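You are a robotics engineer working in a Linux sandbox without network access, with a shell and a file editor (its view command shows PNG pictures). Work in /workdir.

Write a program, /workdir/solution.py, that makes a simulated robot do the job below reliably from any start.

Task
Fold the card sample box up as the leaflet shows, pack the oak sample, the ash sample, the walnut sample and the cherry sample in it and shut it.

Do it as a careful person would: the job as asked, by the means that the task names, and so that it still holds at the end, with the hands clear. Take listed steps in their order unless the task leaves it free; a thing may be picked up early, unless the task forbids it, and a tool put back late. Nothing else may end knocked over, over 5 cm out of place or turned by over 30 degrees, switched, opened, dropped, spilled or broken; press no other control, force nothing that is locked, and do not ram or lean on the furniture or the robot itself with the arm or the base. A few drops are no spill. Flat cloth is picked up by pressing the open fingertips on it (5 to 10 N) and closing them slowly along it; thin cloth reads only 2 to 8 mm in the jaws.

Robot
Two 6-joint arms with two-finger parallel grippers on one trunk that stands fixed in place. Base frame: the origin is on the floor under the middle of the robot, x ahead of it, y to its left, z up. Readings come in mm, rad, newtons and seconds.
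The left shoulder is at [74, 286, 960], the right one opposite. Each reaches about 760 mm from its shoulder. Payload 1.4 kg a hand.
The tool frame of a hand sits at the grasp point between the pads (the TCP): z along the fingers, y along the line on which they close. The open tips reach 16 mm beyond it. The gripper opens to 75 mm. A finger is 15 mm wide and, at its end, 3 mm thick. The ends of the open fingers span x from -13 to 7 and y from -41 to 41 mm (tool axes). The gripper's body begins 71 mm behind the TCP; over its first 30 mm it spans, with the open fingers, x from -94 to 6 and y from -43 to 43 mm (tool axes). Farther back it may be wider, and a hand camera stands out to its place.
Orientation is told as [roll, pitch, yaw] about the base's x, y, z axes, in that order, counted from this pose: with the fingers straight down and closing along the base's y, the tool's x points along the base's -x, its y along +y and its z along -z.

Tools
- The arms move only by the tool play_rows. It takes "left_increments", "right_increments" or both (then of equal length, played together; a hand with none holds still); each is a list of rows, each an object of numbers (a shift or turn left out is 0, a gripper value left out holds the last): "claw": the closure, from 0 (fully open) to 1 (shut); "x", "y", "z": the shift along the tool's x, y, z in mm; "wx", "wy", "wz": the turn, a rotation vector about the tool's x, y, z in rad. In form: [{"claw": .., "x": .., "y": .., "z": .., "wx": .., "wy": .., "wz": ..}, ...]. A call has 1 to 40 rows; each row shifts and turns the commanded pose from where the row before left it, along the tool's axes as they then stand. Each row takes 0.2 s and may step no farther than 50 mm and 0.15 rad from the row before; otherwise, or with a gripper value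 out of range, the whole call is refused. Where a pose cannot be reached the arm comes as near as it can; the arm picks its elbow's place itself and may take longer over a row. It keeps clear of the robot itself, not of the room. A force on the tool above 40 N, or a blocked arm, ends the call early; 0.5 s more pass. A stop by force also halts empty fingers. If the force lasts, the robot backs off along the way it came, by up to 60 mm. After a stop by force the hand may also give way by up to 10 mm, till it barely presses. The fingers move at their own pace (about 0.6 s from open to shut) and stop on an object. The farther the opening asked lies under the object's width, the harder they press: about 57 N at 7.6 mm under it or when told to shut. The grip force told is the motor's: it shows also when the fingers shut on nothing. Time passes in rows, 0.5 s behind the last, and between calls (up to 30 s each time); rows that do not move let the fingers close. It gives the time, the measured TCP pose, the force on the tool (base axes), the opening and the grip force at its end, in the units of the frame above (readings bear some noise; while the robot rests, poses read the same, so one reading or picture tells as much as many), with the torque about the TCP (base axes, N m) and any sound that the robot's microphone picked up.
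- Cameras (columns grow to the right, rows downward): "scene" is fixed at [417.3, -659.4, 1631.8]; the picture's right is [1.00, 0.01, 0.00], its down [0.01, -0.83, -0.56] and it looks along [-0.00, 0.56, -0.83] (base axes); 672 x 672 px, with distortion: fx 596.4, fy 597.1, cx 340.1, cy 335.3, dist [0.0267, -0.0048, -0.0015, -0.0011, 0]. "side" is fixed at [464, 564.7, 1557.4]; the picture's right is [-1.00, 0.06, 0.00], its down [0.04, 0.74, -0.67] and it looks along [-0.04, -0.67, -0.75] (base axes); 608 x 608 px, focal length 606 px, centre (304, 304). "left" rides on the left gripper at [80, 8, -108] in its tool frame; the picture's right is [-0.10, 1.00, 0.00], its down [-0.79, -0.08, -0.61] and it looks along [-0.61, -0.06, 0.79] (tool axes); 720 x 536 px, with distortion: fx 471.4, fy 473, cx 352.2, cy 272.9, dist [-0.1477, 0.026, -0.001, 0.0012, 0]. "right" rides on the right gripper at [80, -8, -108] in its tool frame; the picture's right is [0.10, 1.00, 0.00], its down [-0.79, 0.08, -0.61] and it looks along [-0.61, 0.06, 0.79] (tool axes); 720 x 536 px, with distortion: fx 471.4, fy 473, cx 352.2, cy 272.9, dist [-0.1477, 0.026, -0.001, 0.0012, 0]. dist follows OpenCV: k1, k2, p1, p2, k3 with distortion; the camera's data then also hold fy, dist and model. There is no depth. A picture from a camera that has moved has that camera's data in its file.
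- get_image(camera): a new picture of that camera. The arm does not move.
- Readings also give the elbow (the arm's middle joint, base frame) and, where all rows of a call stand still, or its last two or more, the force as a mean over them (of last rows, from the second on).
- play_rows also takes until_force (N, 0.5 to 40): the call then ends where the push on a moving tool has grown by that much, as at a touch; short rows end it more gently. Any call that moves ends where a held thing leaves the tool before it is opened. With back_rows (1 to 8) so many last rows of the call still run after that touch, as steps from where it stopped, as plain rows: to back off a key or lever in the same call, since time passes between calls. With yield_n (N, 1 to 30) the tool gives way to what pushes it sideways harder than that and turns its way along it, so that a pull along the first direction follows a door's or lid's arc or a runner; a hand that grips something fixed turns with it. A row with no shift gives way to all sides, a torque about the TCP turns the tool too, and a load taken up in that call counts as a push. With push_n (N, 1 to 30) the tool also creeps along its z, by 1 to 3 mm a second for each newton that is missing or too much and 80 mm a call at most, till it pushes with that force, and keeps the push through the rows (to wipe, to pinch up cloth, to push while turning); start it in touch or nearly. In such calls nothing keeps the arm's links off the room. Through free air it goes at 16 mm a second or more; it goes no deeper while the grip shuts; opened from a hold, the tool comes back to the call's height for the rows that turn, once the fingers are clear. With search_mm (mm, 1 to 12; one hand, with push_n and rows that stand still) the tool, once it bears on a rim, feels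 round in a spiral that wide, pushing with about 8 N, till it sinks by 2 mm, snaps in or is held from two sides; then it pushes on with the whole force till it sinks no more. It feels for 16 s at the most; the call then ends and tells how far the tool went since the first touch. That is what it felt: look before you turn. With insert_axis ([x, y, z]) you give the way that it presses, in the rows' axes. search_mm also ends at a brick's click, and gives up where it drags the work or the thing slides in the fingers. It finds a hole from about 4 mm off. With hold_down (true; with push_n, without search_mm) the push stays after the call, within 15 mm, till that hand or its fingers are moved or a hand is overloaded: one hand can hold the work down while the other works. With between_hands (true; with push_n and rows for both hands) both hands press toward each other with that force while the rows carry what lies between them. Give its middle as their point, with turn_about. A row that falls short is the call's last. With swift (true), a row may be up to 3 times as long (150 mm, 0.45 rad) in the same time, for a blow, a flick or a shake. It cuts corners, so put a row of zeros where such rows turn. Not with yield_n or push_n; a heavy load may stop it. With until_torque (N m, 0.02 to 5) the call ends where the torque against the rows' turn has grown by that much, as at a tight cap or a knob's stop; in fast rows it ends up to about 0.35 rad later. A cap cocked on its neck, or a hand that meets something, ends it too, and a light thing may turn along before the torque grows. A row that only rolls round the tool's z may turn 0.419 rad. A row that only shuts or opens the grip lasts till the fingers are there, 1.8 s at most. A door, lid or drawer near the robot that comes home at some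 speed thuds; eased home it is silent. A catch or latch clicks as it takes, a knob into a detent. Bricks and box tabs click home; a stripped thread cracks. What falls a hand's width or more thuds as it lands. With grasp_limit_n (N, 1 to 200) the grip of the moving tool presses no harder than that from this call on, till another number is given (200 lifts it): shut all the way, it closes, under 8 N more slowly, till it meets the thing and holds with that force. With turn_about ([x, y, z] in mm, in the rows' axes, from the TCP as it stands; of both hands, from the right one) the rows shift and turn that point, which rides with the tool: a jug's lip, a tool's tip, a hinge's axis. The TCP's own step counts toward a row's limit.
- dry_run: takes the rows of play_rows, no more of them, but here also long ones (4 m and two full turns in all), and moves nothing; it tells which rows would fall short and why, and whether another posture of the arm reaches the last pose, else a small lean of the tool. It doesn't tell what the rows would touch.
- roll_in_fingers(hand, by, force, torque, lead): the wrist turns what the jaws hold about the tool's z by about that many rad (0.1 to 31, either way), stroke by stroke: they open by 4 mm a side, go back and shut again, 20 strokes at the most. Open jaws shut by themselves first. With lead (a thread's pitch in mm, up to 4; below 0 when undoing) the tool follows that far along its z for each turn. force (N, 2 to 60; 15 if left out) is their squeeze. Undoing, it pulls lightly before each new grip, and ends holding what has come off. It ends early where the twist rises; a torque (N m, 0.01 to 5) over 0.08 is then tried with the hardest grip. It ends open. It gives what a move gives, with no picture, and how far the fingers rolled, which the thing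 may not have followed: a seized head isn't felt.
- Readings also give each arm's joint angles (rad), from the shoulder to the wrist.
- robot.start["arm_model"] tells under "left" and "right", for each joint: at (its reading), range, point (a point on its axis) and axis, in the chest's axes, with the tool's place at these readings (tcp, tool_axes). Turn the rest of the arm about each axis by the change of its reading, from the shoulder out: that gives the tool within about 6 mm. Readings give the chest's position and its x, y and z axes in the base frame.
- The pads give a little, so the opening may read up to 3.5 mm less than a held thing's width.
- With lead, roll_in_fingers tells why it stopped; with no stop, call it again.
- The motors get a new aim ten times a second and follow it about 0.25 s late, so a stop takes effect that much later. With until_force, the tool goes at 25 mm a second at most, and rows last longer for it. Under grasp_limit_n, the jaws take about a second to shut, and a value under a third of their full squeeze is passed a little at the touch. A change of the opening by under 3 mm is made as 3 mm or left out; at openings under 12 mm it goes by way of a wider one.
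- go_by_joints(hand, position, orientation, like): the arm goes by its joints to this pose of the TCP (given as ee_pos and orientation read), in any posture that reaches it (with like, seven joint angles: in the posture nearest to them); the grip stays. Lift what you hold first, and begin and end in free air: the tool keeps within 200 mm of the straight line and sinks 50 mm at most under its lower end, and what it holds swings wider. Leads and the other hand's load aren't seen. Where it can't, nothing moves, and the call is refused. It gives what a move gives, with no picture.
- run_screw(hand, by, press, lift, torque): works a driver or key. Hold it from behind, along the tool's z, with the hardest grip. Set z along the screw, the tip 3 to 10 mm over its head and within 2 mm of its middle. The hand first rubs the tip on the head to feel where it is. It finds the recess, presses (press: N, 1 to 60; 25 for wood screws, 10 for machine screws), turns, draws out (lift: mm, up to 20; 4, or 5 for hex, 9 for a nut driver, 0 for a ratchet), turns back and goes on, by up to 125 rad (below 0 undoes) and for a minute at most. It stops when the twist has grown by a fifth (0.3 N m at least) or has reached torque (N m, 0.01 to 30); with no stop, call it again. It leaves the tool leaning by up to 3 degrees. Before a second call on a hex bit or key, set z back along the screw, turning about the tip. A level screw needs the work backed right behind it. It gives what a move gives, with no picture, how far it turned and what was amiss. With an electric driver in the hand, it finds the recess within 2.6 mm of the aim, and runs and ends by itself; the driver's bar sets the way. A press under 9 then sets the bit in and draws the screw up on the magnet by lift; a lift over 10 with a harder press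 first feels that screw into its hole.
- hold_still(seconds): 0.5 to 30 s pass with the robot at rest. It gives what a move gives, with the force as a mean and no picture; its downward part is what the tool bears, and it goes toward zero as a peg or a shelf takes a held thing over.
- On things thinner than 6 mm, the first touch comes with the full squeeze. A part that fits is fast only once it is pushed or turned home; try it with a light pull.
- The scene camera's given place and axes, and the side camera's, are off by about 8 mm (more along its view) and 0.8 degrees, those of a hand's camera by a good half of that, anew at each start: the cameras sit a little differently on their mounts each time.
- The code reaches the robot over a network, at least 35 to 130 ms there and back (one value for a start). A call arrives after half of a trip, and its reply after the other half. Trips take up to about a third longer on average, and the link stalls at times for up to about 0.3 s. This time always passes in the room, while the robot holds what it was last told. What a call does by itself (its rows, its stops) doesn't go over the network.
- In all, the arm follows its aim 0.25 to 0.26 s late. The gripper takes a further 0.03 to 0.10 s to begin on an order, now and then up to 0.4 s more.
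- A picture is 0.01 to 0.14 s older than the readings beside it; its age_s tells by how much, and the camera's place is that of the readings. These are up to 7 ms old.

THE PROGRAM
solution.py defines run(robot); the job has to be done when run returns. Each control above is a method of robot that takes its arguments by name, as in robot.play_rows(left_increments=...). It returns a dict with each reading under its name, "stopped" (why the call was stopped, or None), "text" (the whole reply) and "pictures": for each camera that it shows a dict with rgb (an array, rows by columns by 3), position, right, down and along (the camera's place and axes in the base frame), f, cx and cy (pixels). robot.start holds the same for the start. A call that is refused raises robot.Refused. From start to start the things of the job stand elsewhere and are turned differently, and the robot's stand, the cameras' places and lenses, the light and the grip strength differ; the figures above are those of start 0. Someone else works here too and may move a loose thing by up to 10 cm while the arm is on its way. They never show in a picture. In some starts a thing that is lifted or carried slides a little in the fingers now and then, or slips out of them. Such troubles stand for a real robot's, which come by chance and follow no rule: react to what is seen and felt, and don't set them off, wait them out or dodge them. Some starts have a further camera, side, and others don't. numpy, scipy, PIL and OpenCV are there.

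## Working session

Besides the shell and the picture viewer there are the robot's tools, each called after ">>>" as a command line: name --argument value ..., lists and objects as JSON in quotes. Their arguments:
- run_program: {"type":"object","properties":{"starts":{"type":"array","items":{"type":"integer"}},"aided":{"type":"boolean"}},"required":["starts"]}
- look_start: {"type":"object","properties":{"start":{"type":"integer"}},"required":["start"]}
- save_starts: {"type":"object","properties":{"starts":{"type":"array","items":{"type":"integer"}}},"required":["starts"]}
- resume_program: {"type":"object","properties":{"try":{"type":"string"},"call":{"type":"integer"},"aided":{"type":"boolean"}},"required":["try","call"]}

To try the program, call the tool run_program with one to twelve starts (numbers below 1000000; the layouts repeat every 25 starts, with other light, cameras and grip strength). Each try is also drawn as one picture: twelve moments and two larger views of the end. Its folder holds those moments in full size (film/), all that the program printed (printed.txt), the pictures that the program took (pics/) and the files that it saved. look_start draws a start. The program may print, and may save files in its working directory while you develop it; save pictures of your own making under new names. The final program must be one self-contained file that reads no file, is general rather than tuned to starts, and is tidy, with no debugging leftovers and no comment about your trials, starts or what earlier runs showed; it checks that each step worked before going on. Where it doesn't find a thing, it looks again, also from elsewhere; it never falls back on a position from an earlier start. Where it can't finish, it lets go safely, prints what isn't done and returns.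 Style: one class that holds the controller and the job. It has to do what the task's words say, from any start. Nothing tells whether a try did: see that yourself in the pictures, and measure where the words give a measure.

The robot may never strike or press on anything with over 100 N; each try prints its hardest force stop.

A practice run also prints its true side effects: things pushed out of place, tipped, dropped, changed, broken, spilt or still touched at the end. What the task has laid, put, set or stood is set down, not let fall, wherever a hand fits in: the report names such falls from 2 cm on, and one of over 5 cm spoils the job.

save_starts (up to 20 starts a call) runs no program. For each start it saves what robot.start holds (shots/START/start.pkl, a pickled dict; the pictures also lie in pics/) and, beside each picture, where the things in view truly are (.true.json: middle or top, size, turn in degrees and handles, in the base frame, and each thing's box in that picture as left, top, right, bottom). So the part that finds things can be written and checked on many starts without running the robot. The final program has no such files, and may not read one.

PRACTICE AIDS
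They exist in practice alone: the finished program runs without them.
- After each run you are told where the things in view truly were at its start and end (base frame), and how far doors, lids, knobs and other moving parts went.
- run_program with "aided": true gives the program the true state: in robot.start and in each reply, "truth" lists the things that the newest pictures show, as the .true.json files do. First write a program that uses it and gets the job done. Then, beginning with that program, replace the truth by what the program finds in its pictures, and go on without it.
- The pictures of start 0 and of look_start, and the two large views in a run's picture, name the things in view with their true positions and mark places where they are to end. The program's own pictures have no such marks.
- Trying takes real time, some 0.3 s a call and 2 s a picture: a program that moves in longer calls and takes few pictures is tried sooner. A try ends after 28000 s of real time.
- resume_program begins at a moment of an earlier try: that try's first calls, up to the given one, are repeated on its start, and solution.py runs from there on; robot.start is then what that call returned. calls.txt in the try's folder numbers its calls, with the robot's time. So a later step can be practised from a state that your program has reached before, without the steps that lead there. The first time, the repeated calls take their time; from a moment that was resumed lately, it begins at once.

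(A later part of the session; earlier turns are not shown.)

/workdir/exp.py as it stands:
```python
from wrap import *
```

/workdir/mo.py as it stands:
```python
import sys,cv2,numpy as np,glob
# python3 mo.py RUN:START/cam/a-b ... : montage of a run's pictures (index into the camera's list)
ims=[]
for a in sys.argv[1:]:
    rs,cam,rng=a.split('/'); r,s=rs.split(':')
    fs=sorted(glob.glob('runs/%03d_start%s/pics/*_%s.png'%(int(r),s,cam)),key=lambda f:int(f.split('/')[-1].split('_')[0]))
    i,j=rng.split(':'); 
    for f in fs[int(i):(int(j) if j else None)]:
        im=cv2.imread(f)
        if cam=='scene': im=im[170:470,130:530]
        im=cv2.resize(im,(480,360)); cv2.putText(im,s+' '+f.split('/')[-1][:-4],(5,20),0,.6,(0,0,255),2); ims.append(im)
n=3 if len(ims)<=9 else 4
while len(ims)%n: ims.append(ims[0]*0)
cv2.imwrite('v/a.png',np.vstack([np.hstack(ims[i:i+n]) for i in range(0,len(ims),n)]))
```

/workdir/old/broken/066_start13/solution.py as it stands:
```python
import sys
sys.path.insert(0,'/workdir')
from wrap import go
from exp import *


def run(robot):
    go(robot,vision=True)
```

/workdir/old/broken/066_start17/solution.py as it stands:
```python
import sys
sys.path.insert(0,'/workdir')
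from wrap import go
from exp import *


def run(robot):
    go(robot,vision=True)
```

>>> run_program --starts '[101,102,104,106,107,112,119,123]'

```text
start 101: the program ran to its end; ended at 1915 s after 1208 calls; force stops 0; side effects: none; picture: runs/072_start101/film.png
truly, at the start (base frame, mm): card sample box middle [467.0, 1.0, 741.0], turned -1.0 degrees; oak sample middle [578.0, -382.0, 748.0], turned 118.0 degrees; card sample box inside top [467.0, 3.0, 743.0], turned -1.0 degrees; ash sample middle [425.0, -283.0, 748.0], turned -22.0 degrees; walnut sample middle [309.0, 160.0, 748.0], turned -68.0 degrees; cherry sample middle [510.0, 429.0, 748.0], turned 1.0 degrees; card sample box left front ear middle [350.0, -101.0, 741.0], turned to -0.0 degrees (shut 90.0, open 0.0); card sample box inner wall middle [465.0, -154.0, 741.0], turned to 0.0 degrees (shut 90.0, open 0.0); card sample box wall top middle [465.0, -127.0, 741.0], turned to -0.0 degrees (shut 90.0, open 0.0); card sample box front wall middle [466.0, -100.0, 741.0], turned to -0.0 degrees (shut 90.0, open 0.0); card sample box left side middle [351.0, 2.0, 741.0], turned to 0.0 degrees (shut 90.0, open 0.0); card sample box left back ear middle [352.0, 102.0, 741.0], turned to 0.0 degrees (shut 90.0, open 0.0); card sample box left lid wing middle [363.0, 201.0, 741.0], turned to 0.0 degrees (shut 90.0, open 0.0); card sample box right front ear middle [581.0, -103.0, 741.0], turned to -0.0 degrees (shut 90.0, open 0.0); card sample box back wall middle [467.0, 102.0, 741.0], turned to -0.0 degrees (shut 90.0, open 0.0); card sample box lid middle [468.0, 197.0, 741.0], turned to 0.0 degrees (shut 90.0, open 0.0)
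truly, at the end (base frame, mm): card sample box middle [383.0, -106.0, 741.0], turned 2.0 degrees; oak sample middle [422.0, -136.0, 751.0], turned 93.0 degrees; ash sample middle [345.0, -136.0, 751.0], turned 93.0 degrees; walnut sample middle [343.0, -77.0, 751.0], turned 92.0 degrees; cherry sample middle [420.0, -78.0, 751.0], turned -89.0 degrees; card sample box wall top middle [386.0, -180.0, 790.0], turned to 90.3 degrees (shut 90.0, open 0.0); card sample box front wall middle [386.0, -183.0, 766.0], turned to 89.4 degrees (shut 90.0, open 0.0); card sample box inner wall middle [386.0, -176.0, 766.0], turned to 88.8 degrees (shut 90.0, open 0.0); card sample box lid flap middle [385.0, -171.0, 763.0], turned to 84.6 degrees (shut 90.0, open 0.0); card sample box lid middle [383.0, -99.0, 786.0], turned to 95.0 degrees (shut 90.0, open 0.0); card sample box left side middle [292.0, -109.0, 766.0], turned to 89.7 degrees (shut 90.0, open 0.0); card sample box left lid wing middle [298.0, -104.0, 768.0], turned to 93.6 degrees (shut 90.0, open 0.0); card sample box back wall middle [381.0, -29.0, 766.0], turned to 87.6 degrees (shut 90.0, open 0.0); card sample box right lid wing middle [468.0, -99.0, 768.0], turned to 95.9 degrees (shut 90.0, open 0.0); card sample box right side middle [475.0, -104.0, 766.0], turned to 89.7 degrees (shut 90.0, open 0.0); card sample box right back ear middle [446.0, -31.0, 766.0], turned to 89.5 degrees (shut 90.0, open 0.0)
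truly, parts that move: card sample box left front ear turns from 90 (shut) to 0 (open) degrees: -0 at the start, -57.2 to 166.8 on the way, 89.6 at the end; card sample box inner wall turns from 90 (shut) to 0 (open) degrees: 0 at the start, 0 to 127.2 on the way, 88.8 at the end; card sample box wall top turns from 90 (shut) to 0 (open) degrees: -0 at the start, -0.5 to 91.3 on the way, 90.3 at the end; card sample box front wall turns from 90 (shut) to 0 (open) degrees: -0 at the start, -0.1 to 90.6 on the way, 89.4 at the end; card sample box left side turns from 90 (shut) to 0 (open) degrees: 0 at the start, 0 to 155.3 on the way, 89.7 at the end; card sample box left back ear turns from 90 (shut) to 0 (open) degrees: 0 at the start, -57.1 to 161.7 on the way, 89.4 at the end; card sample box left lid wing turns from 90 (shut) to 0 (open) degrees: 0 at the start, 0 to 170 on the way, 93.6 at the end; card sample box right front ear turns from 90 (shut) to 0 (open) degrees: -0 at the start, -16.3 to 163.5 on the way, 89.6 at the end
The box is folded, packed and shut.

start 102: the program ran to its end; ended at 1942 s after 1197 calls; force stops 0; side effects: none; picture: runs/072_start102/film.png
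truly, at the start (base frame, mm): card sample box middle [457.0, -10.0, 741.0], turned 10.0 degrees; oak sample middle [637.0, -256.0, 748.0], turned 111.0 degrees; card sample box inside top [457.0, -8.0, 743.0], turned 10.0 degrees; ash sample middle [428.0, -258.0, 748.0], turned 161.0 degrees; walnut sample middle [479.0, 378.0, 748.0], turned 49.0 degrees; cherry sample middle [378.0, 437.0, 748.0], turned 38.0 degrees; card sample box left front ear middle [362.0, -131.0, 741.0], turned to -0.0 degrees (shut 90.0, open 0.0); card sample box left lid wing middle [319.0, 168.0, 741.0], turned to 0.0 degrees (shut 90.0, open 0.0); card sample box lid middle [423.0, 183.0, 741.0], turned to 0.0 degrees (shut 90.0, open 0.0); card sample box left side middle [344.0, -30.0, 741.0], turned to 0.0 degrees (shut 90.0, open 0.0); card sample box left back ear middle [326.0, 68.0, 741.0], turned to 0.0 degrees (shut 90.0, open 0.0); card sample box back wall middle [440.0, 89.0, 741.0], turned to -0.0 degrees (shut 90.0, open 0.0); card sample box lid flap middle [407.0, 273.0, 741.0], turned to 0.0 degrees (shut 90.0, open 0.0); card sample box front wall middle [475.0, -109.0, 741.0], turned to -0.0 degrees (shut 90.0, open 0.0); card sample box wall top middle [480.0, -136.0, 741.0], turned to -0.0 degrees (shut 90.0, open 0.0); card sample box inner wall middle [485.0, -163.0, 741.0], turned to 0.0 degrees (shut 90.0, open 0.0)
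truly, at the end (base frame, mm): card sample box middle [396.0, -110.0, 741.0], turned 3.0 degrees; oak sample middle [436.0, -144.0, 751.0], turned 98.0 degrees; ash sample middle [357.0, -140.0, 751.0], turned 93.0 degrees; walnut sample middle [356.0, -83.0, 751.0], turned 93.0 degrees; cherry sample middle [432.0, -83.0, 751.0], turned 94.0 degrees; card sample box wall top middle [400.0, -184.0, 790.0], turned to 88.8 degrees (shut 90.0, open 0.0); card sample box front wall middle [400.0, -187.0, 766.0], turned to 89.4 degrees (shut 90.0, open 0.0); card sample box inner wall middle [400.0, -180.0, 766.0], turned to 90.4 degrees (shut 90.0, open 0.0); card sample box lid flap middle [400.0, -175.0, 763.0], turned to 84.6 degrees (shut 90.0, open 0.0); card sample box lid middle [396.0, -103.0, 786.0], turned to 95.1 degrees (shut 90.0, open 0.0); card sample box left side middle [305.0, -116.0, 766.0], turned to 89.7 degrees (shut 90.0, open 0.0); card sample box left lid wing middle [310.0, -110.0, 768.0], turned to 94.8 degrees (shut 90.0, open 0.0); card sample box right lid wing middle [481.0, -101.0, 768.0], turned to 94.7 degrees (shut 90.0, open 0.0); card sample box right side middle [488.0, -105.0, 766.0], turned to 89.7 degrees (shut 90.0, open 0.0); card sample box back wall middle [392.0, -33.0, 766.0], turned to 87.5 degrees (shut 90.0, open 0.0); card sample box left back ear middle [327.0, -41.0, 766.0], turned to 89.4 degrees (shut 90.0, open 0.0)
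truly, parts that move: card sample box left front ear turns from 90 (shut) to 0 (open) degrees: -0 at the start, -33 to 160.3 on the way, 89.6 at the end; card sample box left lid wing turns from 90 (shut) to 0 (open) degrees: 0 at the start, 0 to 170.5 on the way, 94.8 at the end; card sample box lid turns from 90 (shut) to 0 (open) degrees: 0 at the start, -0.4 to 95.1 on the way, 95.1 at the end; card sample box left side turns from 90 (shut) to 0 (open) degrees: 0 at the start, 0 to 148.2 on the way, 89.7 at the end; card sample box left back ear turns from 90 (shut) to 0 (open) degrees: 0 at the start, -33 to 161.9 on the way, 89.4 at the end; card sample box back wall turns from 90 (shut) to 0 (open) degrees: -0 at the start, -0.1 to 90.5 on the way, 87.5 at the end; card sample box lid flap turns from 90 (shut) to 0 (open) degrees: 0 at the start, 0 to 111.8 on the way, 84.6 at the end; card sample box front wall turns from 90 (shut) to 0 (open) degrees: -0 at the start, -0.1 to 90.7 on the way, 89.4 at the end
The box is folded, packed and shut.

start 104: the program ran to its end; ended at 1901 s after 1183 calls; force stops 0; side effects: none; picture: runs/072_start104/film.png
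truly, at the start (base frame, mm): card sample box middle [487.0, 102.0, 741.0], turned 168.0 degrees; oak sample middle [598.0, -271.0, 748.0], turned 45.0 degrees; card sample box inside top [486.0, 100.0, 743.0], turned 168.0 degrees; ash sample middle [300.0, -210.0, 748.0], turned 28.0 degrees; walnut sample middle [392.0, 334.0, 748.0], turned 158.0 degrees; cherry sample middle [515.0, 566.0, 748.0], turned -171.0 degrees; card sample box right lid wing middle [342.0, -71.0, 741.0], turned to 0.0 degrees (shut 90.0, open 0.0); card sample box right back ear middle [353.0, 28.0, 741.0], turned to 0.0 degrees (shut 90.0, open 0.0); card sample box lid middle [445.0, -90.0, 741.0], turned to 0.0 degrees (shut 90.0, open 0.0); card sample box right side middle [373.0, 126.0, 741.0], turned to 0.0 degrees (shut 90.0, open 0.0); card sample box right front ear middle [395.0, 226.0, 741.0], turned to -0.0 degrees (shut 90.0, open 0.0); card sample box back wall middle [465.0, 3.0, 741.0], turned to -0.0 degrees (shut 90.0, open 0.0); card sample box lid flap middle [426.0, -179.0, 741.0], turned to 0.0 degrees (shut 90.0, open 0.0); card sample box front wall middle [508.0, 200.0, 741.0], turned to -0.0 degrees (shut 90.0, open 0.0); card sample box wall top middle [514.0, 227.0, 741.0], turned to -0.0 degrees (shut 90.0, open 0.0); card sample box inner wall middle [519.0, 253.0, 741.0], turned to 0.0 degrees (shut 90.0, open 0.0)
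truly, at the end (base frame, mm): card sample box middle [398.0, 106.0, 741.0], turned 174.0 degrees; oak sample middle [431.0, 69.0, 751.0], turned 85.0 degrees; card sample box inside top [398.0, 104.0, 743.0], turned 174.0 degrees; ash sample middle [356.0, 76.0, 751.0], turned -96.0 degrees; card sample box wall top middle [407.0, 179.0, 790.0], turned to 88.5 degrees (shut 90.0, open 0.0); card sample box front wall middle [407.0, 182.0, 766.0], turned to 89.4 degrees (shut 90.0, open 0.0); card sample box right front ear middle [345.0, 186.0, 766.0], turned to 89.6 degrees (shut 90.0, open 0.0); card sample box inner wall middle [406.0, 175.0, 766.0], turned to 90.6 degrees (shut 90.0, open 0.0); card sample box lid flap middle [406.0, 171.0, 763.0], turned to 84.6 degrees (shut 90.0, open 0.0); card sample box lid middle [398.0, 99.0, 786.0], turned to 95.0 degrees (shut 90.0, open 0.0); card sample box right side middle [307.0, 116.0, 766.0], turned to 89.7 degrees (shut 90.0, open 0.0); card sample box right lid wing middle [313.0, 111.0, 768.0], turned to 94.4 degrees (shut 90.0, open 0.0); card sample box back wall middle [390.0, 29.0, 766.0], turned to 87.6 degrees (shut 90.0, open 0.0); card sample box left lid wing middle [482.0, 91.0, 768.0], turned to 96.1 degrees (shut 90.0, open 0.0); card sample box right back ear middle [326.0, 40.0, 766.0], turned to 89.5 degrees (shut 90.0, open 0.0); card sample box left side middle [490.0, 95.0, 766.0], turned to 89.7 degrees (shut 90.0, open 0.0)
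truly, parts that move: card sample box right lid wing turns from 90 (shut) to 0 (open) degrees: 0 at the start, 0 to 169.7 on the way, 94.4 at the end; card sample box right back ear turns from 90 (shut) to 0 (open) degrees: 0 at the start, -21.2 to 161.9 on the way, 89.5 at the end; card sample box lid turns from 90 (shut) to 0 (open) degrees: 0 at the start, -0.2 to 95.1 on the way, 95 at the end; card sample box right side turns from 90 (shut) to 0 (open) degrees: 0 at the start, 0 to 144.1 on the way, 89.7 at the end; card sample box right front ear turns from 90 (shut) to 0 (open) degrees: -0 at the start, -21.2 to 160.5 on the way, 89.6 at the end; card sample box back wall turns from 90 (shut) to 0 (open) degrees: -0 at the start, -0.1 to 90.5 on the way, 87.6 at the end; card sample box lid flap turns from 90 (shut) to 0 (open) degrees: 0 at the start, 0 to 113.6 on the way, 84.6 at the end; card sample box front wall turns from 90 (shut) to 0 (open) degrees: -0 at the start, -0.1 to 90.7 on the way, 89.4 at the end
The box is folded, packed and shut.

start 106: the program ran to its end; ended at 1666 s after 1037 calls; force stops 0; side effects: none; picture: runs/072_start106/film.png
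truly, at the start (base frame, mm): card sample box middle [391.0, -31.0, 741.0], turned -6.0 degrees; oak sample middle [589.0, -332.0, 748.0], turned 140.0 degrees; card sample box inside top [391.0, -29.0, 743.0], turned -6.0 degrees; ash sample middle [398.0, -295.0, 748.0], turned 46.0 degrees; walnut sample middle [460.0, 360.0, 748.0], turned 170.0 degrees; cherry sample middle [354.0, 374.0, 748.0], turned -96.0 degrees; card sample box lid middle [412.0, 165.0, 741.0], turned to 0.0 degrees (shut 90.0, open 0.0); card sample box left lid wing middle [307.0, 179.0, 741.0], turned to 0.0 degrees (shut 90.0, open 0.0); card sample box lid flap middle [421.0, 255.0, 741.0], turned to 0.0 degrees (shut 90.0, open 0.0); card sample box back wall middle [401.0, 70.0, 741.0], turned to -0.0 degrees (shut 90.0, open 0.0); card sample box left back ear middle [287.0, 81.0, 741.0], turned to 0.0 degrees (shut 90.0, open 0.0); card sample box right lid wing middle [517.0, 156.0, 741.0], turned to 0.0 degrees (shut 90.0, open 0.0); card sample box right back ear middle [516.0, 57.0, 741.0], turned to 0.0 degrees (shut 90.0, open 0.0); card sample box left side middle [276.0, -18.0, 741.0], turned to 0.0 degrees (shut 90.0, open 0.0); card sample box right side middle [506.0, -43.0, 741.0], turned to 0.0 degrees (shut 90.0, open 0.0); card sample box front wall middle [380.0, -131.0, 741.0], turned to -0.0 degrees (shut 90.0, open 0.0)
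truly, at the end (base frame, mm): card sample box middle [386.0, -93.0, 741.0], turned 5.0 degrees; oak sample middle [426.0, -116.0, 751.0], turned 95.0 degrees; card sample box inside top [386.0, -91.0, 743.0], turned 5.0 degrees; ash sample middle [351.0, -123.0, 751.0], turned 96.0 degrees; cherry sample middle [421.0, -58.0, 751.0], turned -85.0 degrees; card sample box wall top middle [392.0, -166.0, 790.0], turned to 88.6 degrees (shut 90.0, open 0.0); card sample box front wall middle [392.0, -169.0, 766.0], turned to 89.4 degrees (shut 90.0, open 0.0); card sample box inner wall middle [392.0, -162.0, 766.0], turned to 90.6 degrees (shut 90.0, open 0.0); card sample box left front ear middle [330.0, -171.0, 766.0], turned to 89.6 degrees (shut 90.0, open 0.0); card sample box lid flap middle [391.0, -158.0, 763.0], turned to 84.6 degrees (shut 90.0, open 0.0); card sample box right front ear middle [454.0, -160.0, 766.0], turned to 89.6 degrees (shut 90.0, open 0.0); card sample box lid middle [385.0, -86.0, 786.0], turned to 95.1 degrees (shut 90.0, open 0.0); card sample box back wall middle [379.0, -15.0, 766.0], turned to 87.6 degrees (shut 90.0, open 0.0); card sample box left back ear middle [315.0, -25.0, 766.0], turned to 89.5 degrees (shut 90.0, open 0.0); card sample box left side middle [295.0, -100.0, 766.0], turned to 89.7 degrees (shut 90.0, open 0.0); card sample box right back ear middle [444.0, -14.0, 766.0], turned to 89.5 degrees (shut 90.0, open 0.0)
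truly, parts that move: card sample box lid turns from 90 (shut) to 0 (open) degrees: 0 at the start, -0.3 to 95.1 on the way, 95.1 at the end; card sample box left lid wing turns from 90 (shut) to 0 (open) degrees: 0 at the start, 0 to 167.9 on the way, 92.9 at the end; card sample box lid flap turns from 90 (shut) to 0 (open) degrees: 0 at the start, 0 to 112.9 on the way, 84.6 at the end; card sample box back wall turns from 90 (shut) to 0 (open) degrees: -0 at the start, -0.3 to 90.5 on the way, 87.6 at the end; card sample box left back ear turns from 90 (shut) to 0 (open) degrees: 0 at the start, -26.6 to 157.1 on the way, 89.5 at the end; card sample box right lid wing turns from 90 (shut) to 0 (open) degrees: 0 at the start, 0 to 172 on the way, 93.7 at the end; card sample box right back ear turns from 90 (shut) to 0 (open) degrees: 0 at the start, -18.2 to 157.9 on the way, 89.5 at the end; card sample box left side turns from 90 (shut) to 0 (open) degrees: 0 at the start, 0 to 146.4 on the way, 89.7 at the end
The box is folded, packed and shut.

start 107: the program ran to its end; ended at 1791 s after 1063 calls; force stops 0; side effects: none; picture: runs/072_start107/film.png
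truly, at the start (base frame, mm): card sample box middle [411.0, -67.0, 741.0], turned 21.0 degrees; oak sample middle [446.0, -445.0, 748.0], turned 107.0 degrees; card sample box inside top [411.0, -66.0, 743.0], turned 21.0 degrees; ash sample middle [512.0, -525.0, 748.0], turned 65.0 degrees; walnut sample middle [336.0, 342.0, 748.0], turned -62.0 degrees; cherry sample middle [497.0, 273.0, 748.0], turned -97.0 degrees; card sample box left front ear middle [340.0, -204.0, 741.0], turned to -0.0 degrees (shut 90.0, open 0.0); card sample box lid middle [341.0, 116.0, 741.0], turned to 0.0 degrees (shut 90.0, open 0.0); card sample box inner wall middle [467.0, -212.0, 741.0], turned to 0.0 degrees (shut 90.0, open 0.0); card sample box wall top middle [457.0, -187.0, 741.0], turned to -0.0 degrees (shut 90.0, open 0.0); card sample box front wall middle [447.0, -161.0, 741.0], turned to -0.0 degrees (shut 90.0, open 0.0); card sample box left lid wing middle [241.0, 81.0, 741.0], turned to 0.0 degrees (shut 90.0, open 0.0); card sample box back wall middle [375.0, 27.0, 741.0], turned to -0.0 degrees (shut 90.0, open 0.0); card sample box lid flap middle [308.0, 201.0, 741.0], turned to 0.0 degrees (shut 90.0, open 0.0); card sample box left side middle [303.0, -109.0, 741.0], turned to 0.0 degrees (shut 90.0, open 0.0); card sample box right lid wing middle [438.0, 157.0, 741.0], turned to 0.0 degrees (shut 90.0, open 0.0)
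truly, at the end (base frame, mm): card sample box middle [400.0, -110.0, 741.0], turned 8.0 degrees; oak sample middle [442.0, -135.0, 751.0], turned 99.0 degrees; card sample box inside top [400.0, -108.0, 743.0], turned 8.0 degrees; ash sample middle [363.0, -140.0, 751.0], turned 97.0 degrees; walnut sample middle [358.0, -82.0, 751.0], turned -82.0 degrees; cherry sample middle [433.0, -72.0, 751.0], turned -83.0 degrees; card sample box wall top middle [411.0, -182.0, 790.0], turned to 88.4 degrees (shut 90.0, open 0.0); card sample box left front ear middle [349.0, -191.0, 766.0], turned to 89.6 degrees (shut 90.0, open 0.0); card sample box front wall middle [411.0, -186.0, 766.0], turned to 89.4 degrees (shut 90.0, open 0.0); card sample box inner wall middle [410.0, -179.0, 766.0], turned to 90.7 degrees (shut 90.0, open 0.0); card sample box lid flap middle [410.0, -174.0, 764.0], turned to 84.8 degrees (shut 90.0, open 0.0); card sample box right front ear middle [472.0, -174.0, 766.0], turned to 89.6 degrees (shut 90.0, open 0.0); card sample box lid middle [399.0, -103.0, 786.0], turned to 94.9 degrees (shut 90.0, open 0.0); card sample box left side middle [310.0, -122.0, 766.0], turned to 89.7 degrees (shut 90.0, open 0.0); card sample box left lid wing middle [315.0, -117.0, 768.0], turned to 96.0 degrees (shut 90.0, open 0.0); card sample box back wall middle [389.0, -33.0, 766.0], turned to 87.5 degrees (shut 90.0, open 0.0)
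truly, parts that move: card sample box left front ear turns from 90 (shut) to 0 (open) degrees: -0 at the start, -25.6 to 161.4 on the way, 89.6 at the end; card sample box lid turns from 90 (shut) to 0 (open) degrees: 0 at the start, -0.2 to 95.1 on the way, 94.9 at the end; card sample box inner wall turns from 90 (shut) to 0 (open) degrees: 0 at the start, 0 to 128.1 on the way, 90.7 at the end; card sample box wall top turns from 90 (shut) to 0 (open) degrees: -0 at the start, -0.5 to 89.4 on the way, 88.4 at the end; card sample box front wall turns from 90 (shut) to 0 (open) degrees: -0 at the start, -0.1 to 90.7 on the way, 89.4 at the end; card sample box left lid wing turns from 90 (shut) to 0 (open) degrees: 0 at the start, 0 to 172 on the way, 96 at the end; card sample box back wall turns from 90 (shut) to 0 (open) degrees: -0 at the start, -0.1 to 90.5 on the way, 87.5 at the end; card sample box lid flap turns from 90 (shut) to 0 (open) degrees: 0 at the start, 0 to 118.5 on the way, 84.8 at the end
The box is folded, packed and shut.

start 112: the program ran to its end; ended at 1801 s after 1102 calls; force stops 0; side effects: none; picture: runs/072_start112/film.png
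truly, at the start (base frame, mm): card sample box middle [445.0, -132.0, 741.0], turned 14.0 degrees; oak sample middle [467.0, -399.0, 748.0], turned -169.0 degrees; card sample box inside top [445.0, -130.0, 743.0], turned 14.0 degrees; ash sample middle [367.0, -400.0, 748.0], turned 130.0 degrees; walnut sample middle [411.0, 349.0, 748.0], turned 45.0 degrees; cherry sample middle [485.0, 234.0, 748.0], turned 20.0 degrees; card sample box left side middle [333.0, -160.0, 741.0], turned to 0.0 degrees (shut 90.0, open 0.0); card sample box left back ear middle [308.0, -63.0, 741.0], turned to 0.0 degrees (shut 90.0, open 0.0); card sample box left front ear middle [358.0, -259.0, 741.0], turned to -0.0 degrees (shut 90.0, open 0.0); card sample box back wall middle [420.0, -34.0, 741.0], turned to -0.0 degrees (shut 90.0, open 0.0); card sample box front wall middle [470.0, -229.0, 741.0], turned to -0.0 degrees (shut 90.0, open 0.0); card sample box left lid wing middle [294.0, 36.0, 741.0], turned to 0.0 degrees (shut 90.0, open 0.0); card sample box wall top middle [477.0, -256.0, 741.0], turned to -0.0 degrees (shut 90.0, open 0.0); card sample box inner wall middle [483.0, -282.0, 741.0], turned to 0.0 degrees (shut 90.0, open 0.0); card sample box lid middle [397.0, 59.0, 741.0], turned to 0.0 degrees (shut 90.0, open 0.0); card sample box right side middle [557.0, -103.0, 741.0], turned to 0.0 degrees (shut 90.0, open 0.0)
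truly, at the end (base frame, mm): card sample box middle [390.0, -108.0, 741.0], turned 4.0 degrees; oak sample middle [427.0, -133.0, 751.0], turned -86.0 degrees; card sample box inside top [389.0, -106.0, 743.0], turned 4.0 degrees; ash sample middle [355.0, -138.0, 751.0], turned 95.0 degrees; walnut sample middle [350.0, -79.0, 751.0], turned 93.0 degrees; cherry sample middle [423.0, -77.0, 751.0], turned 94.0 degrees; card sample box wall top middle [395.0, -181.0, 790.0], turned to 87.9 degrees (shut 90.0, open 0.0); card sample box front wall middle [395.0, -184.0, 766.0], turned to 89.4 degrees (shut 90.0, open 0.0); card sample box inner wall middle [395.0, -177.0, 766.0], turned to 91.2 degrees (shut 90.0, open 0.0); card sample box left front ear middle [333.0, -186.0, 766.0], turned to 89.6 degrees (shut 90.0, open 0.0); card sample box lid flap middle [394.0, -173.0, 764.0], turned to 84.8 degrees (shut 90.0, open 0.0); card sample box right front ear middle [457.0, -176.0, 766.0], turned to 89.6 degrees (shut 90.0, open 0.0); card sample box lid middle [389.0, -101.0, 786.0], turned to 94.9 degrees (shut 90.0, open 0.0); card sample box left side middle [298.0, -115.0, 766.0], turned to 89.7 degrees (shut 90.0, open 0.0); card sample box left lid wing middle [304.0, -109.0, 768.0], turned to 95.5 degrees (shut 90.0, open 0.0); card sample box back wall middle [384.0, -30.0, 766.0], turned to 87.6 degrees (shut 90.0, open 0.0)
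truly, parts that move: card sample box left side turns from 90 (shut) to 0 (open) degrees: 0 at the start, 0 to 145.6 on the way, 89.7 at the end; card sample box left back ear turns from 90 (shut) to 0 (open) degrees: 0 at the start, -25.1 to 155.8 on the way, 89.4 at the end; card sample box left front ear turns from 90 (shut) to 0 (open) degrees: -0 at the start, -25.2 to 163.3 on the way, 89.6 at the end; card sample box back wall turns from 90 (shut) to 0 (open) degrees: -0 at the start, -0.1 to 90.5 on the way, 87.6 at the end; card sample box front wall turns from 90 (shut) to 0 (open) degrees: -0 at the start, -0.1 to 90.6 on the way, 89.4 at the end; card sample box left lid wing turns from 90 (shut) to 0 (open) degrees: 0 at the start, 0 to 170.2 on the way, 95.5 at the end; card sample box wall top turns from 90 (shut) to 0 (open) degrees: -0 at the start, -0.5 to 88.9 on the way, 87.9 at the end; card sample box inner wall turns from 90 (shut) to 0 (open) degrees: 0 at the start, 0 to 128.4 on the way, 91.2 at the end
The box is folded, packed and shut.

start 119: the program ran to its end; ended at 1806 s after 1111 calls; force stops 0; side effects: none; picture: runs/072_start119/film.png
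truly, at the start (base frame, mm): card sample box middle [355.0, -59.0, 741.0], turned -26.0 degrees; oak sample middle [487.0, -287.0, 748.0], turned -78.0 degrees; card sample box inside top [355.0, -57.0, 743.0], turned -26.0 degrees; ash sample middle [403.0, -425.0, 748.0], turned 176.0 degrees; walnut sample middle [336.0, 339.0, 748.0], turned -70.0 degrees; cherry sample middle [584.0, 232.0, 748.0], turned 18.0 degrees; card sample box left back ear middle [296.0, 82.0, 741.0], turned to 0.0 degrees (shut 90.0, open 0.0); card sample box wall top middle [298.0, -174.0, 741.0], turned to -0.0 degrees (shut 90.0, open 0.0); card sample box front wall middle [310.0, -149.0, 741.0], turned to -0.0 degrees (shut 90.0, open 0.0); card sample box inner wall middle [286.0, -198.0, 741.0], turned to 0.0 degrees (shut 90.0, open 0.0); card sample box right front ear middle [412.0, -202.0, 741.0], turned to -0.0 degrees (shut 90.0, open 0.0); card sample box left lid wing middle [349.0, 166.0, 741.0], turned to 0.0 degrees (shut 90.0, open 0.0); card sample box back wall middle [400.0, 31.0, 741.0], turned to -0.0 degrees (shut 90.0, open 0.0); card sample box left side middle [251.0, -7.0, 741.0], turned to 0.0 degrees (shut 90.0, open 0.0); card sample box lid middle [442.0, 117.0, 741.0], turned to 0.0 degrees (shut 90.0, open 0.0); card sample box right side middle [458.0, -110.0, 741.0], turned to 0.0 degrees (shut 90.0, open 0.0)
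truly, at the end (base frame, mm): card sample box middle [388.0, -116.0, 741.0], turned 3.0 degrees; oak sample middle [430.0, -147.0, 751.0], turned -85.0 degrees; ash sample middle [352.0, -146.0, 751.0], turned -86.0 degrees; walnut sample middle [346.0, -89.0, 751.0], turned -87.0 degrees; cherry sample middle [423.0, -86.0, 751.0], turned 93.0 degrees; card sample box wall top middle [392.0, -189.0, 790.0], turned to 88.8 degrees (shut 90.0, open 0.0); card sample box front wall middle [392.0, -193.0, 766.0], turned to 89.4 degrees (shut 90.0, open 0.0); card sample box inner wall middle [391.0, -185.0, 766.0], turned to 90.4 degrees (shut 90.0, open 0.0); card sample box lid flap middle [391.0, -181.0, 764.0], turned to 84.8 degrees (shut 90.0, open 0.0); card sample box lid middle [387.0, -109.0, 786.0], turned to 94.8 degrees (shut 90.0, open 0.0); card sample box left side middle [296.0, -120.0, 766.0], turned to 89.7 degrees (shut 90.0, open 0.0); card sample box left lid wing middle [301.0, -115.0, 768.0], turned to 90.6 degrees (shut 90.0, open 0.0); card sample box right lid wing middle [472.0, -107.0, 768.0], turned to 96.7 degrees (shut 90.0, open 0.0); card sample box right side middle [479.0, -111.0, 766.0], turned to 89.7 degrees (shut 90.0, open 0.0); card sample box back wall middle [384.0, -38.0, 766.0], turned to 87.5 degrees (shut 90.0, open 0.0); card sample box right back ear middle [449.0, -39.0, 766.0], turned to 89.4 degrees (shut 90.0, open 0.0)
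truly, parts that move: card sample box left back ear turns from 90 (shut) to 0 (open) degrees: 0 at the start, -18.3 to 157.6 on the way, 89.6 at the end; card sample box wall top turns from 90 (shut) to 0 (open) degrees: -0 at the start, -0.5 to 89.9 on the way, 88.8 at the end; card sample box front wall turns from 90 (shut) to 0 (open) degrees: -0 at the start, -0.1 to 90.7 on the way, 89.4 at the end; card sample box inner wall turns from 90 (shut) to 0 (open) degrees: 0 at the start, 0 to 126.8 on the way, 90.4 at the end; card sample box right front ear turns from 90 (shut) to 0 (open) degrees: -0 at the start, -17.2 to 165.1 on the way, 89.6 at the end; card sample box left lid wing turns from 90 (shut) to 0 (open) degrees: 0 at the start, 0 to 166.6 on the way, 90.6 at the end; card sample box back wall turns from 90 (shut) to 0 (open) degrees: -0 at the start, -0.1 to 90.5 on the way, 87.5 at the end; card sample box left side turns from 90 (shut) to 0 (open) degrees: 0 at the start, 0 to 143.1 on the way, 89.7 at the end
The box is folded, packed and shut.

start 123: the program ran to its end; ended at 2144 s after 1305 calls; force stops 0; side effects: none; picture: runs/072_start123/film.png
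truly, at the start (base frame, mm): card sample box middle [461.0, -178.0, 741.0], turned -40.0 degrees; oak sample middle [621.0, -424.0, 748.0], turned 17.0 degrees; card sample box inside top [462.0, -177.0, 743.0], turned -40.0 degrees; ash sample middle [421.0, -472.0, 748.0], turned -24.0 degrees; walnut sample middle [353.0, 194.0, 748.0], turned -75.0 degrees; cherry sample middle [493.0, 341.0, 748.0], turned 152.0 degrees; card sample box left back ear middle [437.0, -27.0, 741.0], turned to 0.0 degrees (shut 90.0, open 0.0); card sample box left side middle [372.0, -103.0, 741.0], turned to 0.0 degrees (shut 90.0, open 0.0); card sample box left lid wing middle [508.0, 42.0, 741.0], turned to 0.0 degrees (shut 90.0, open 0.0); card sample box left front ear middle [306.0, -182.0, 741.0], turned to -0.0 degrees (shut 90.0, open 0.0); card sample box inner wall middle [361.0, -297.0, 741.0], turned to 0.0 degrees (shut 90.0, open 0.0); card sample box wall top middle [378.0, -276.0, 741.0], turned to -0.0 degrees (shut 90.0, open 0.0); card sample box back wall middle [526.0, -101.0, 741.0], turned to -0.0 degrees (shut 90.0, open 0.0); card sample box front wall middle [396.0, -255.0, 741.0], turned to -0.0 degrees (shut 90.0, open 0.0); card sample box lid middle [587.0, -28.0, 741.0], turned to 0.0 degrees (shut 90.0, open 0.0); card sample box right front ear middle [483.0, -331.0, 741.0], turned to -0.0 degrees (shut 90.0, open 0.0)
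truly, at the end (base frame, mm): card sample box middle [401.0, -97.0, 741.0], turned 4.0 degrees; oak sample middle [441.0, -124.0, 751.0], turned -86.0 degrees; ash sample middle [363.0, -127.0, 751.0], turned 93.0 degrees; walnut sample middle [367.0, -66.0, 751.0], turned -87.0 degrees; cherry sample middle [440.0, -63.0, 751.0], turned 92.0 degrees; card sample box wall top middle [406.0, -171.0, 790.0], turned to 87.8 degrees (shut 90.0, open 0.0); card sample box front wall middle [406.0, -174.0, 766.0], turned to 89.4 degrees (shut 90.0, open 0.0); card sample box inner wall middle [405.0, -167.0, 766.0], turned to 91.3 degrees (shut 90.0, open 0.0); card sample box lid middle [400.0, -90.0, 786.0], turned to 95.1 degrees (shut 90.0, open 0.0); card sample box back wall middle [396.0, -20.0, 766.0], turned to 87.6 degrees (shut 90.0, open 0.0); card sample box left side middle [309.0, -103.0, 766.0], turned to 89.7 degrees (shut 90.0, open 0.0); card sample box left lid wing middle [315.0, -98.0, 768.0], turned to 94.1 degrees (shut 90.0, open 0.0); card sample box right back ear middle [460.0, -20.0, 766.0], turned to 89.6 degrees (shut 90.0, open 0.0); card sample box right lid wing middle [486.0, -87.0, 768.0], turned to 94.7 degrees (shut 90.0, open 0.0); card sample box right side middle [492.0, -91.0, 766.0], turned to 89.7 degrees (shut 90.0, open 0.0)
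truly, parts that move: card sample box left back ear turns from 90 (shut) to 0 (open) degrees: 0 at the start, -34 to 156.6 on the way, 89.5 at the end; card sample box left side turns from 90 (shut) to 0 (open) degrees: 0 at the start, 0 to 148.6 on the way, 89.7 at the end; card sample box left lid wing turns from 90 (shut) to 0 (open) degrees: 0 at the start, 0 to 170.8 on the way, 94.1 at the end; card sample box left front ear turns from 90 (shut) to 0 (open) degrees: -0 at the start, -34.1 to 158.1 on the way, 89.6 at the end; card sample box inner wall turns from 90 (shut) to 0 (open) degrees: 0 at the start, 0 to 127.4 on the way, 91.3 at the end; card sample box wall top turns from 90 (shut) to 0 (open) degrees: -0 at the start, -0.5 to 89.4 on the way, 87.8 at the end; card sample box back wall turns from 90 (shut) to 0 (open) degrees: -0 at the start, -0.3 to 90.5 on the way, 87.6 at the end; card sample box front wall turns from 90 (shut) to 0 (open) degrees: -0 at the start, -0.1 to 90.7 on the way, 89.4 at the end
The box is folded, packed and shut.
```

```bash
cd /workdir; cmp solution.py final_072.py && grep -H . runs/072_start*/printed.txt; python3 mo.py 72:104/left/-2: 72:104/right/-2: 72:106/right/-2:; ls runs/072_start104; head -3 runs/072_start104/calls.txt
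```

```text
runs/072_start101/printed.txt:The box is folded, packed and shut.
runs/072_start102/printed.txt:The box is folded, packed and shut.
runs/072_start104/printed.txt:The box is folded, packed and shut.
runs/072_start106/printed.txt:The box is folded, packed and shut.
runs/072_start107/printed.txt:The box is folded, packed and shut.
runs/072_start112/printed.txt:The box is folded, packed and shut.
runs/072_start119/printed.txt:The box is folded, packed and shut.
runs/072_start123/printed.txt:The box is folded, packed and shut.
calls.txt
film
film.png
pics
printed.txt
solution.py
1 0.8 s go_by_joints
2 1.6 s go_by_joints
3 4.6 s play_rows
```

View /workdir/v/a.png

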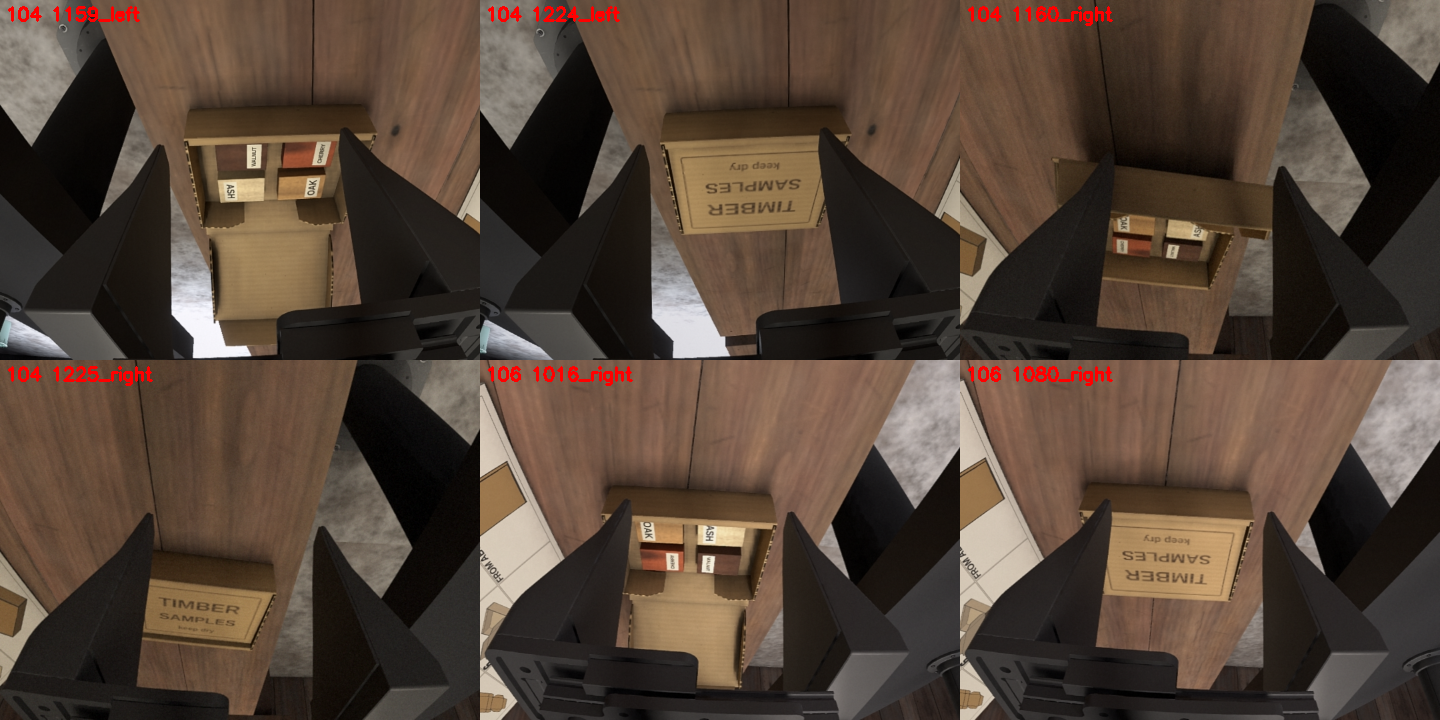

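```bash
cd /workdir && cmp solution.py final_072.py && cmp solution.py final.py && wc solution.py && ls runs | tail -12 && cat mo.py
```

```text
 1676 10745 90252 solution.py
068_start41
069_start22
070_start22
071_start22
072_start101
072_start102
072_start104
072_start106
072_start107
072_start112
072_start119
072_start123
import sys,cv2,numpy as np,glob
# python3 mo.py RUN:START/cam/a-b ... : montage of a run's pictures (index into the camera's list)
ims=[]
for a in sys.argv[1:]:
    rs,cam,rng=a.split('/'); r,s=rs.split(':')
    fs=sorted(glob.glob('runs/%03d_start%s/pics/*_%s.png'%(int(r),s,cam)),key=lambda f:int(f.split('/')[-1].split('_')[0]))
    i,j=rng.split(':'); 
    for f in fs[int(i):(int(j) if j else None)]:
        im=cv2.imread(f)
        if cam=='scene': im=im[170:470,130:530]
        im=cv2.resize(im,(480,360)); cv2.putText(im,s+' '+f.split('/')[-1][:-4],(5,20),0,.6,(0,0,255),2); ims.append(im)
n=3 if len(ims)<=9 else 4
while len(ims)%n: ims.append(ims[0]*0)
cv2.imwrite('v/a.png',np.vstack([np.hstack(ims[i:i+n]) for i in range(0,len(ims),n)]))
```

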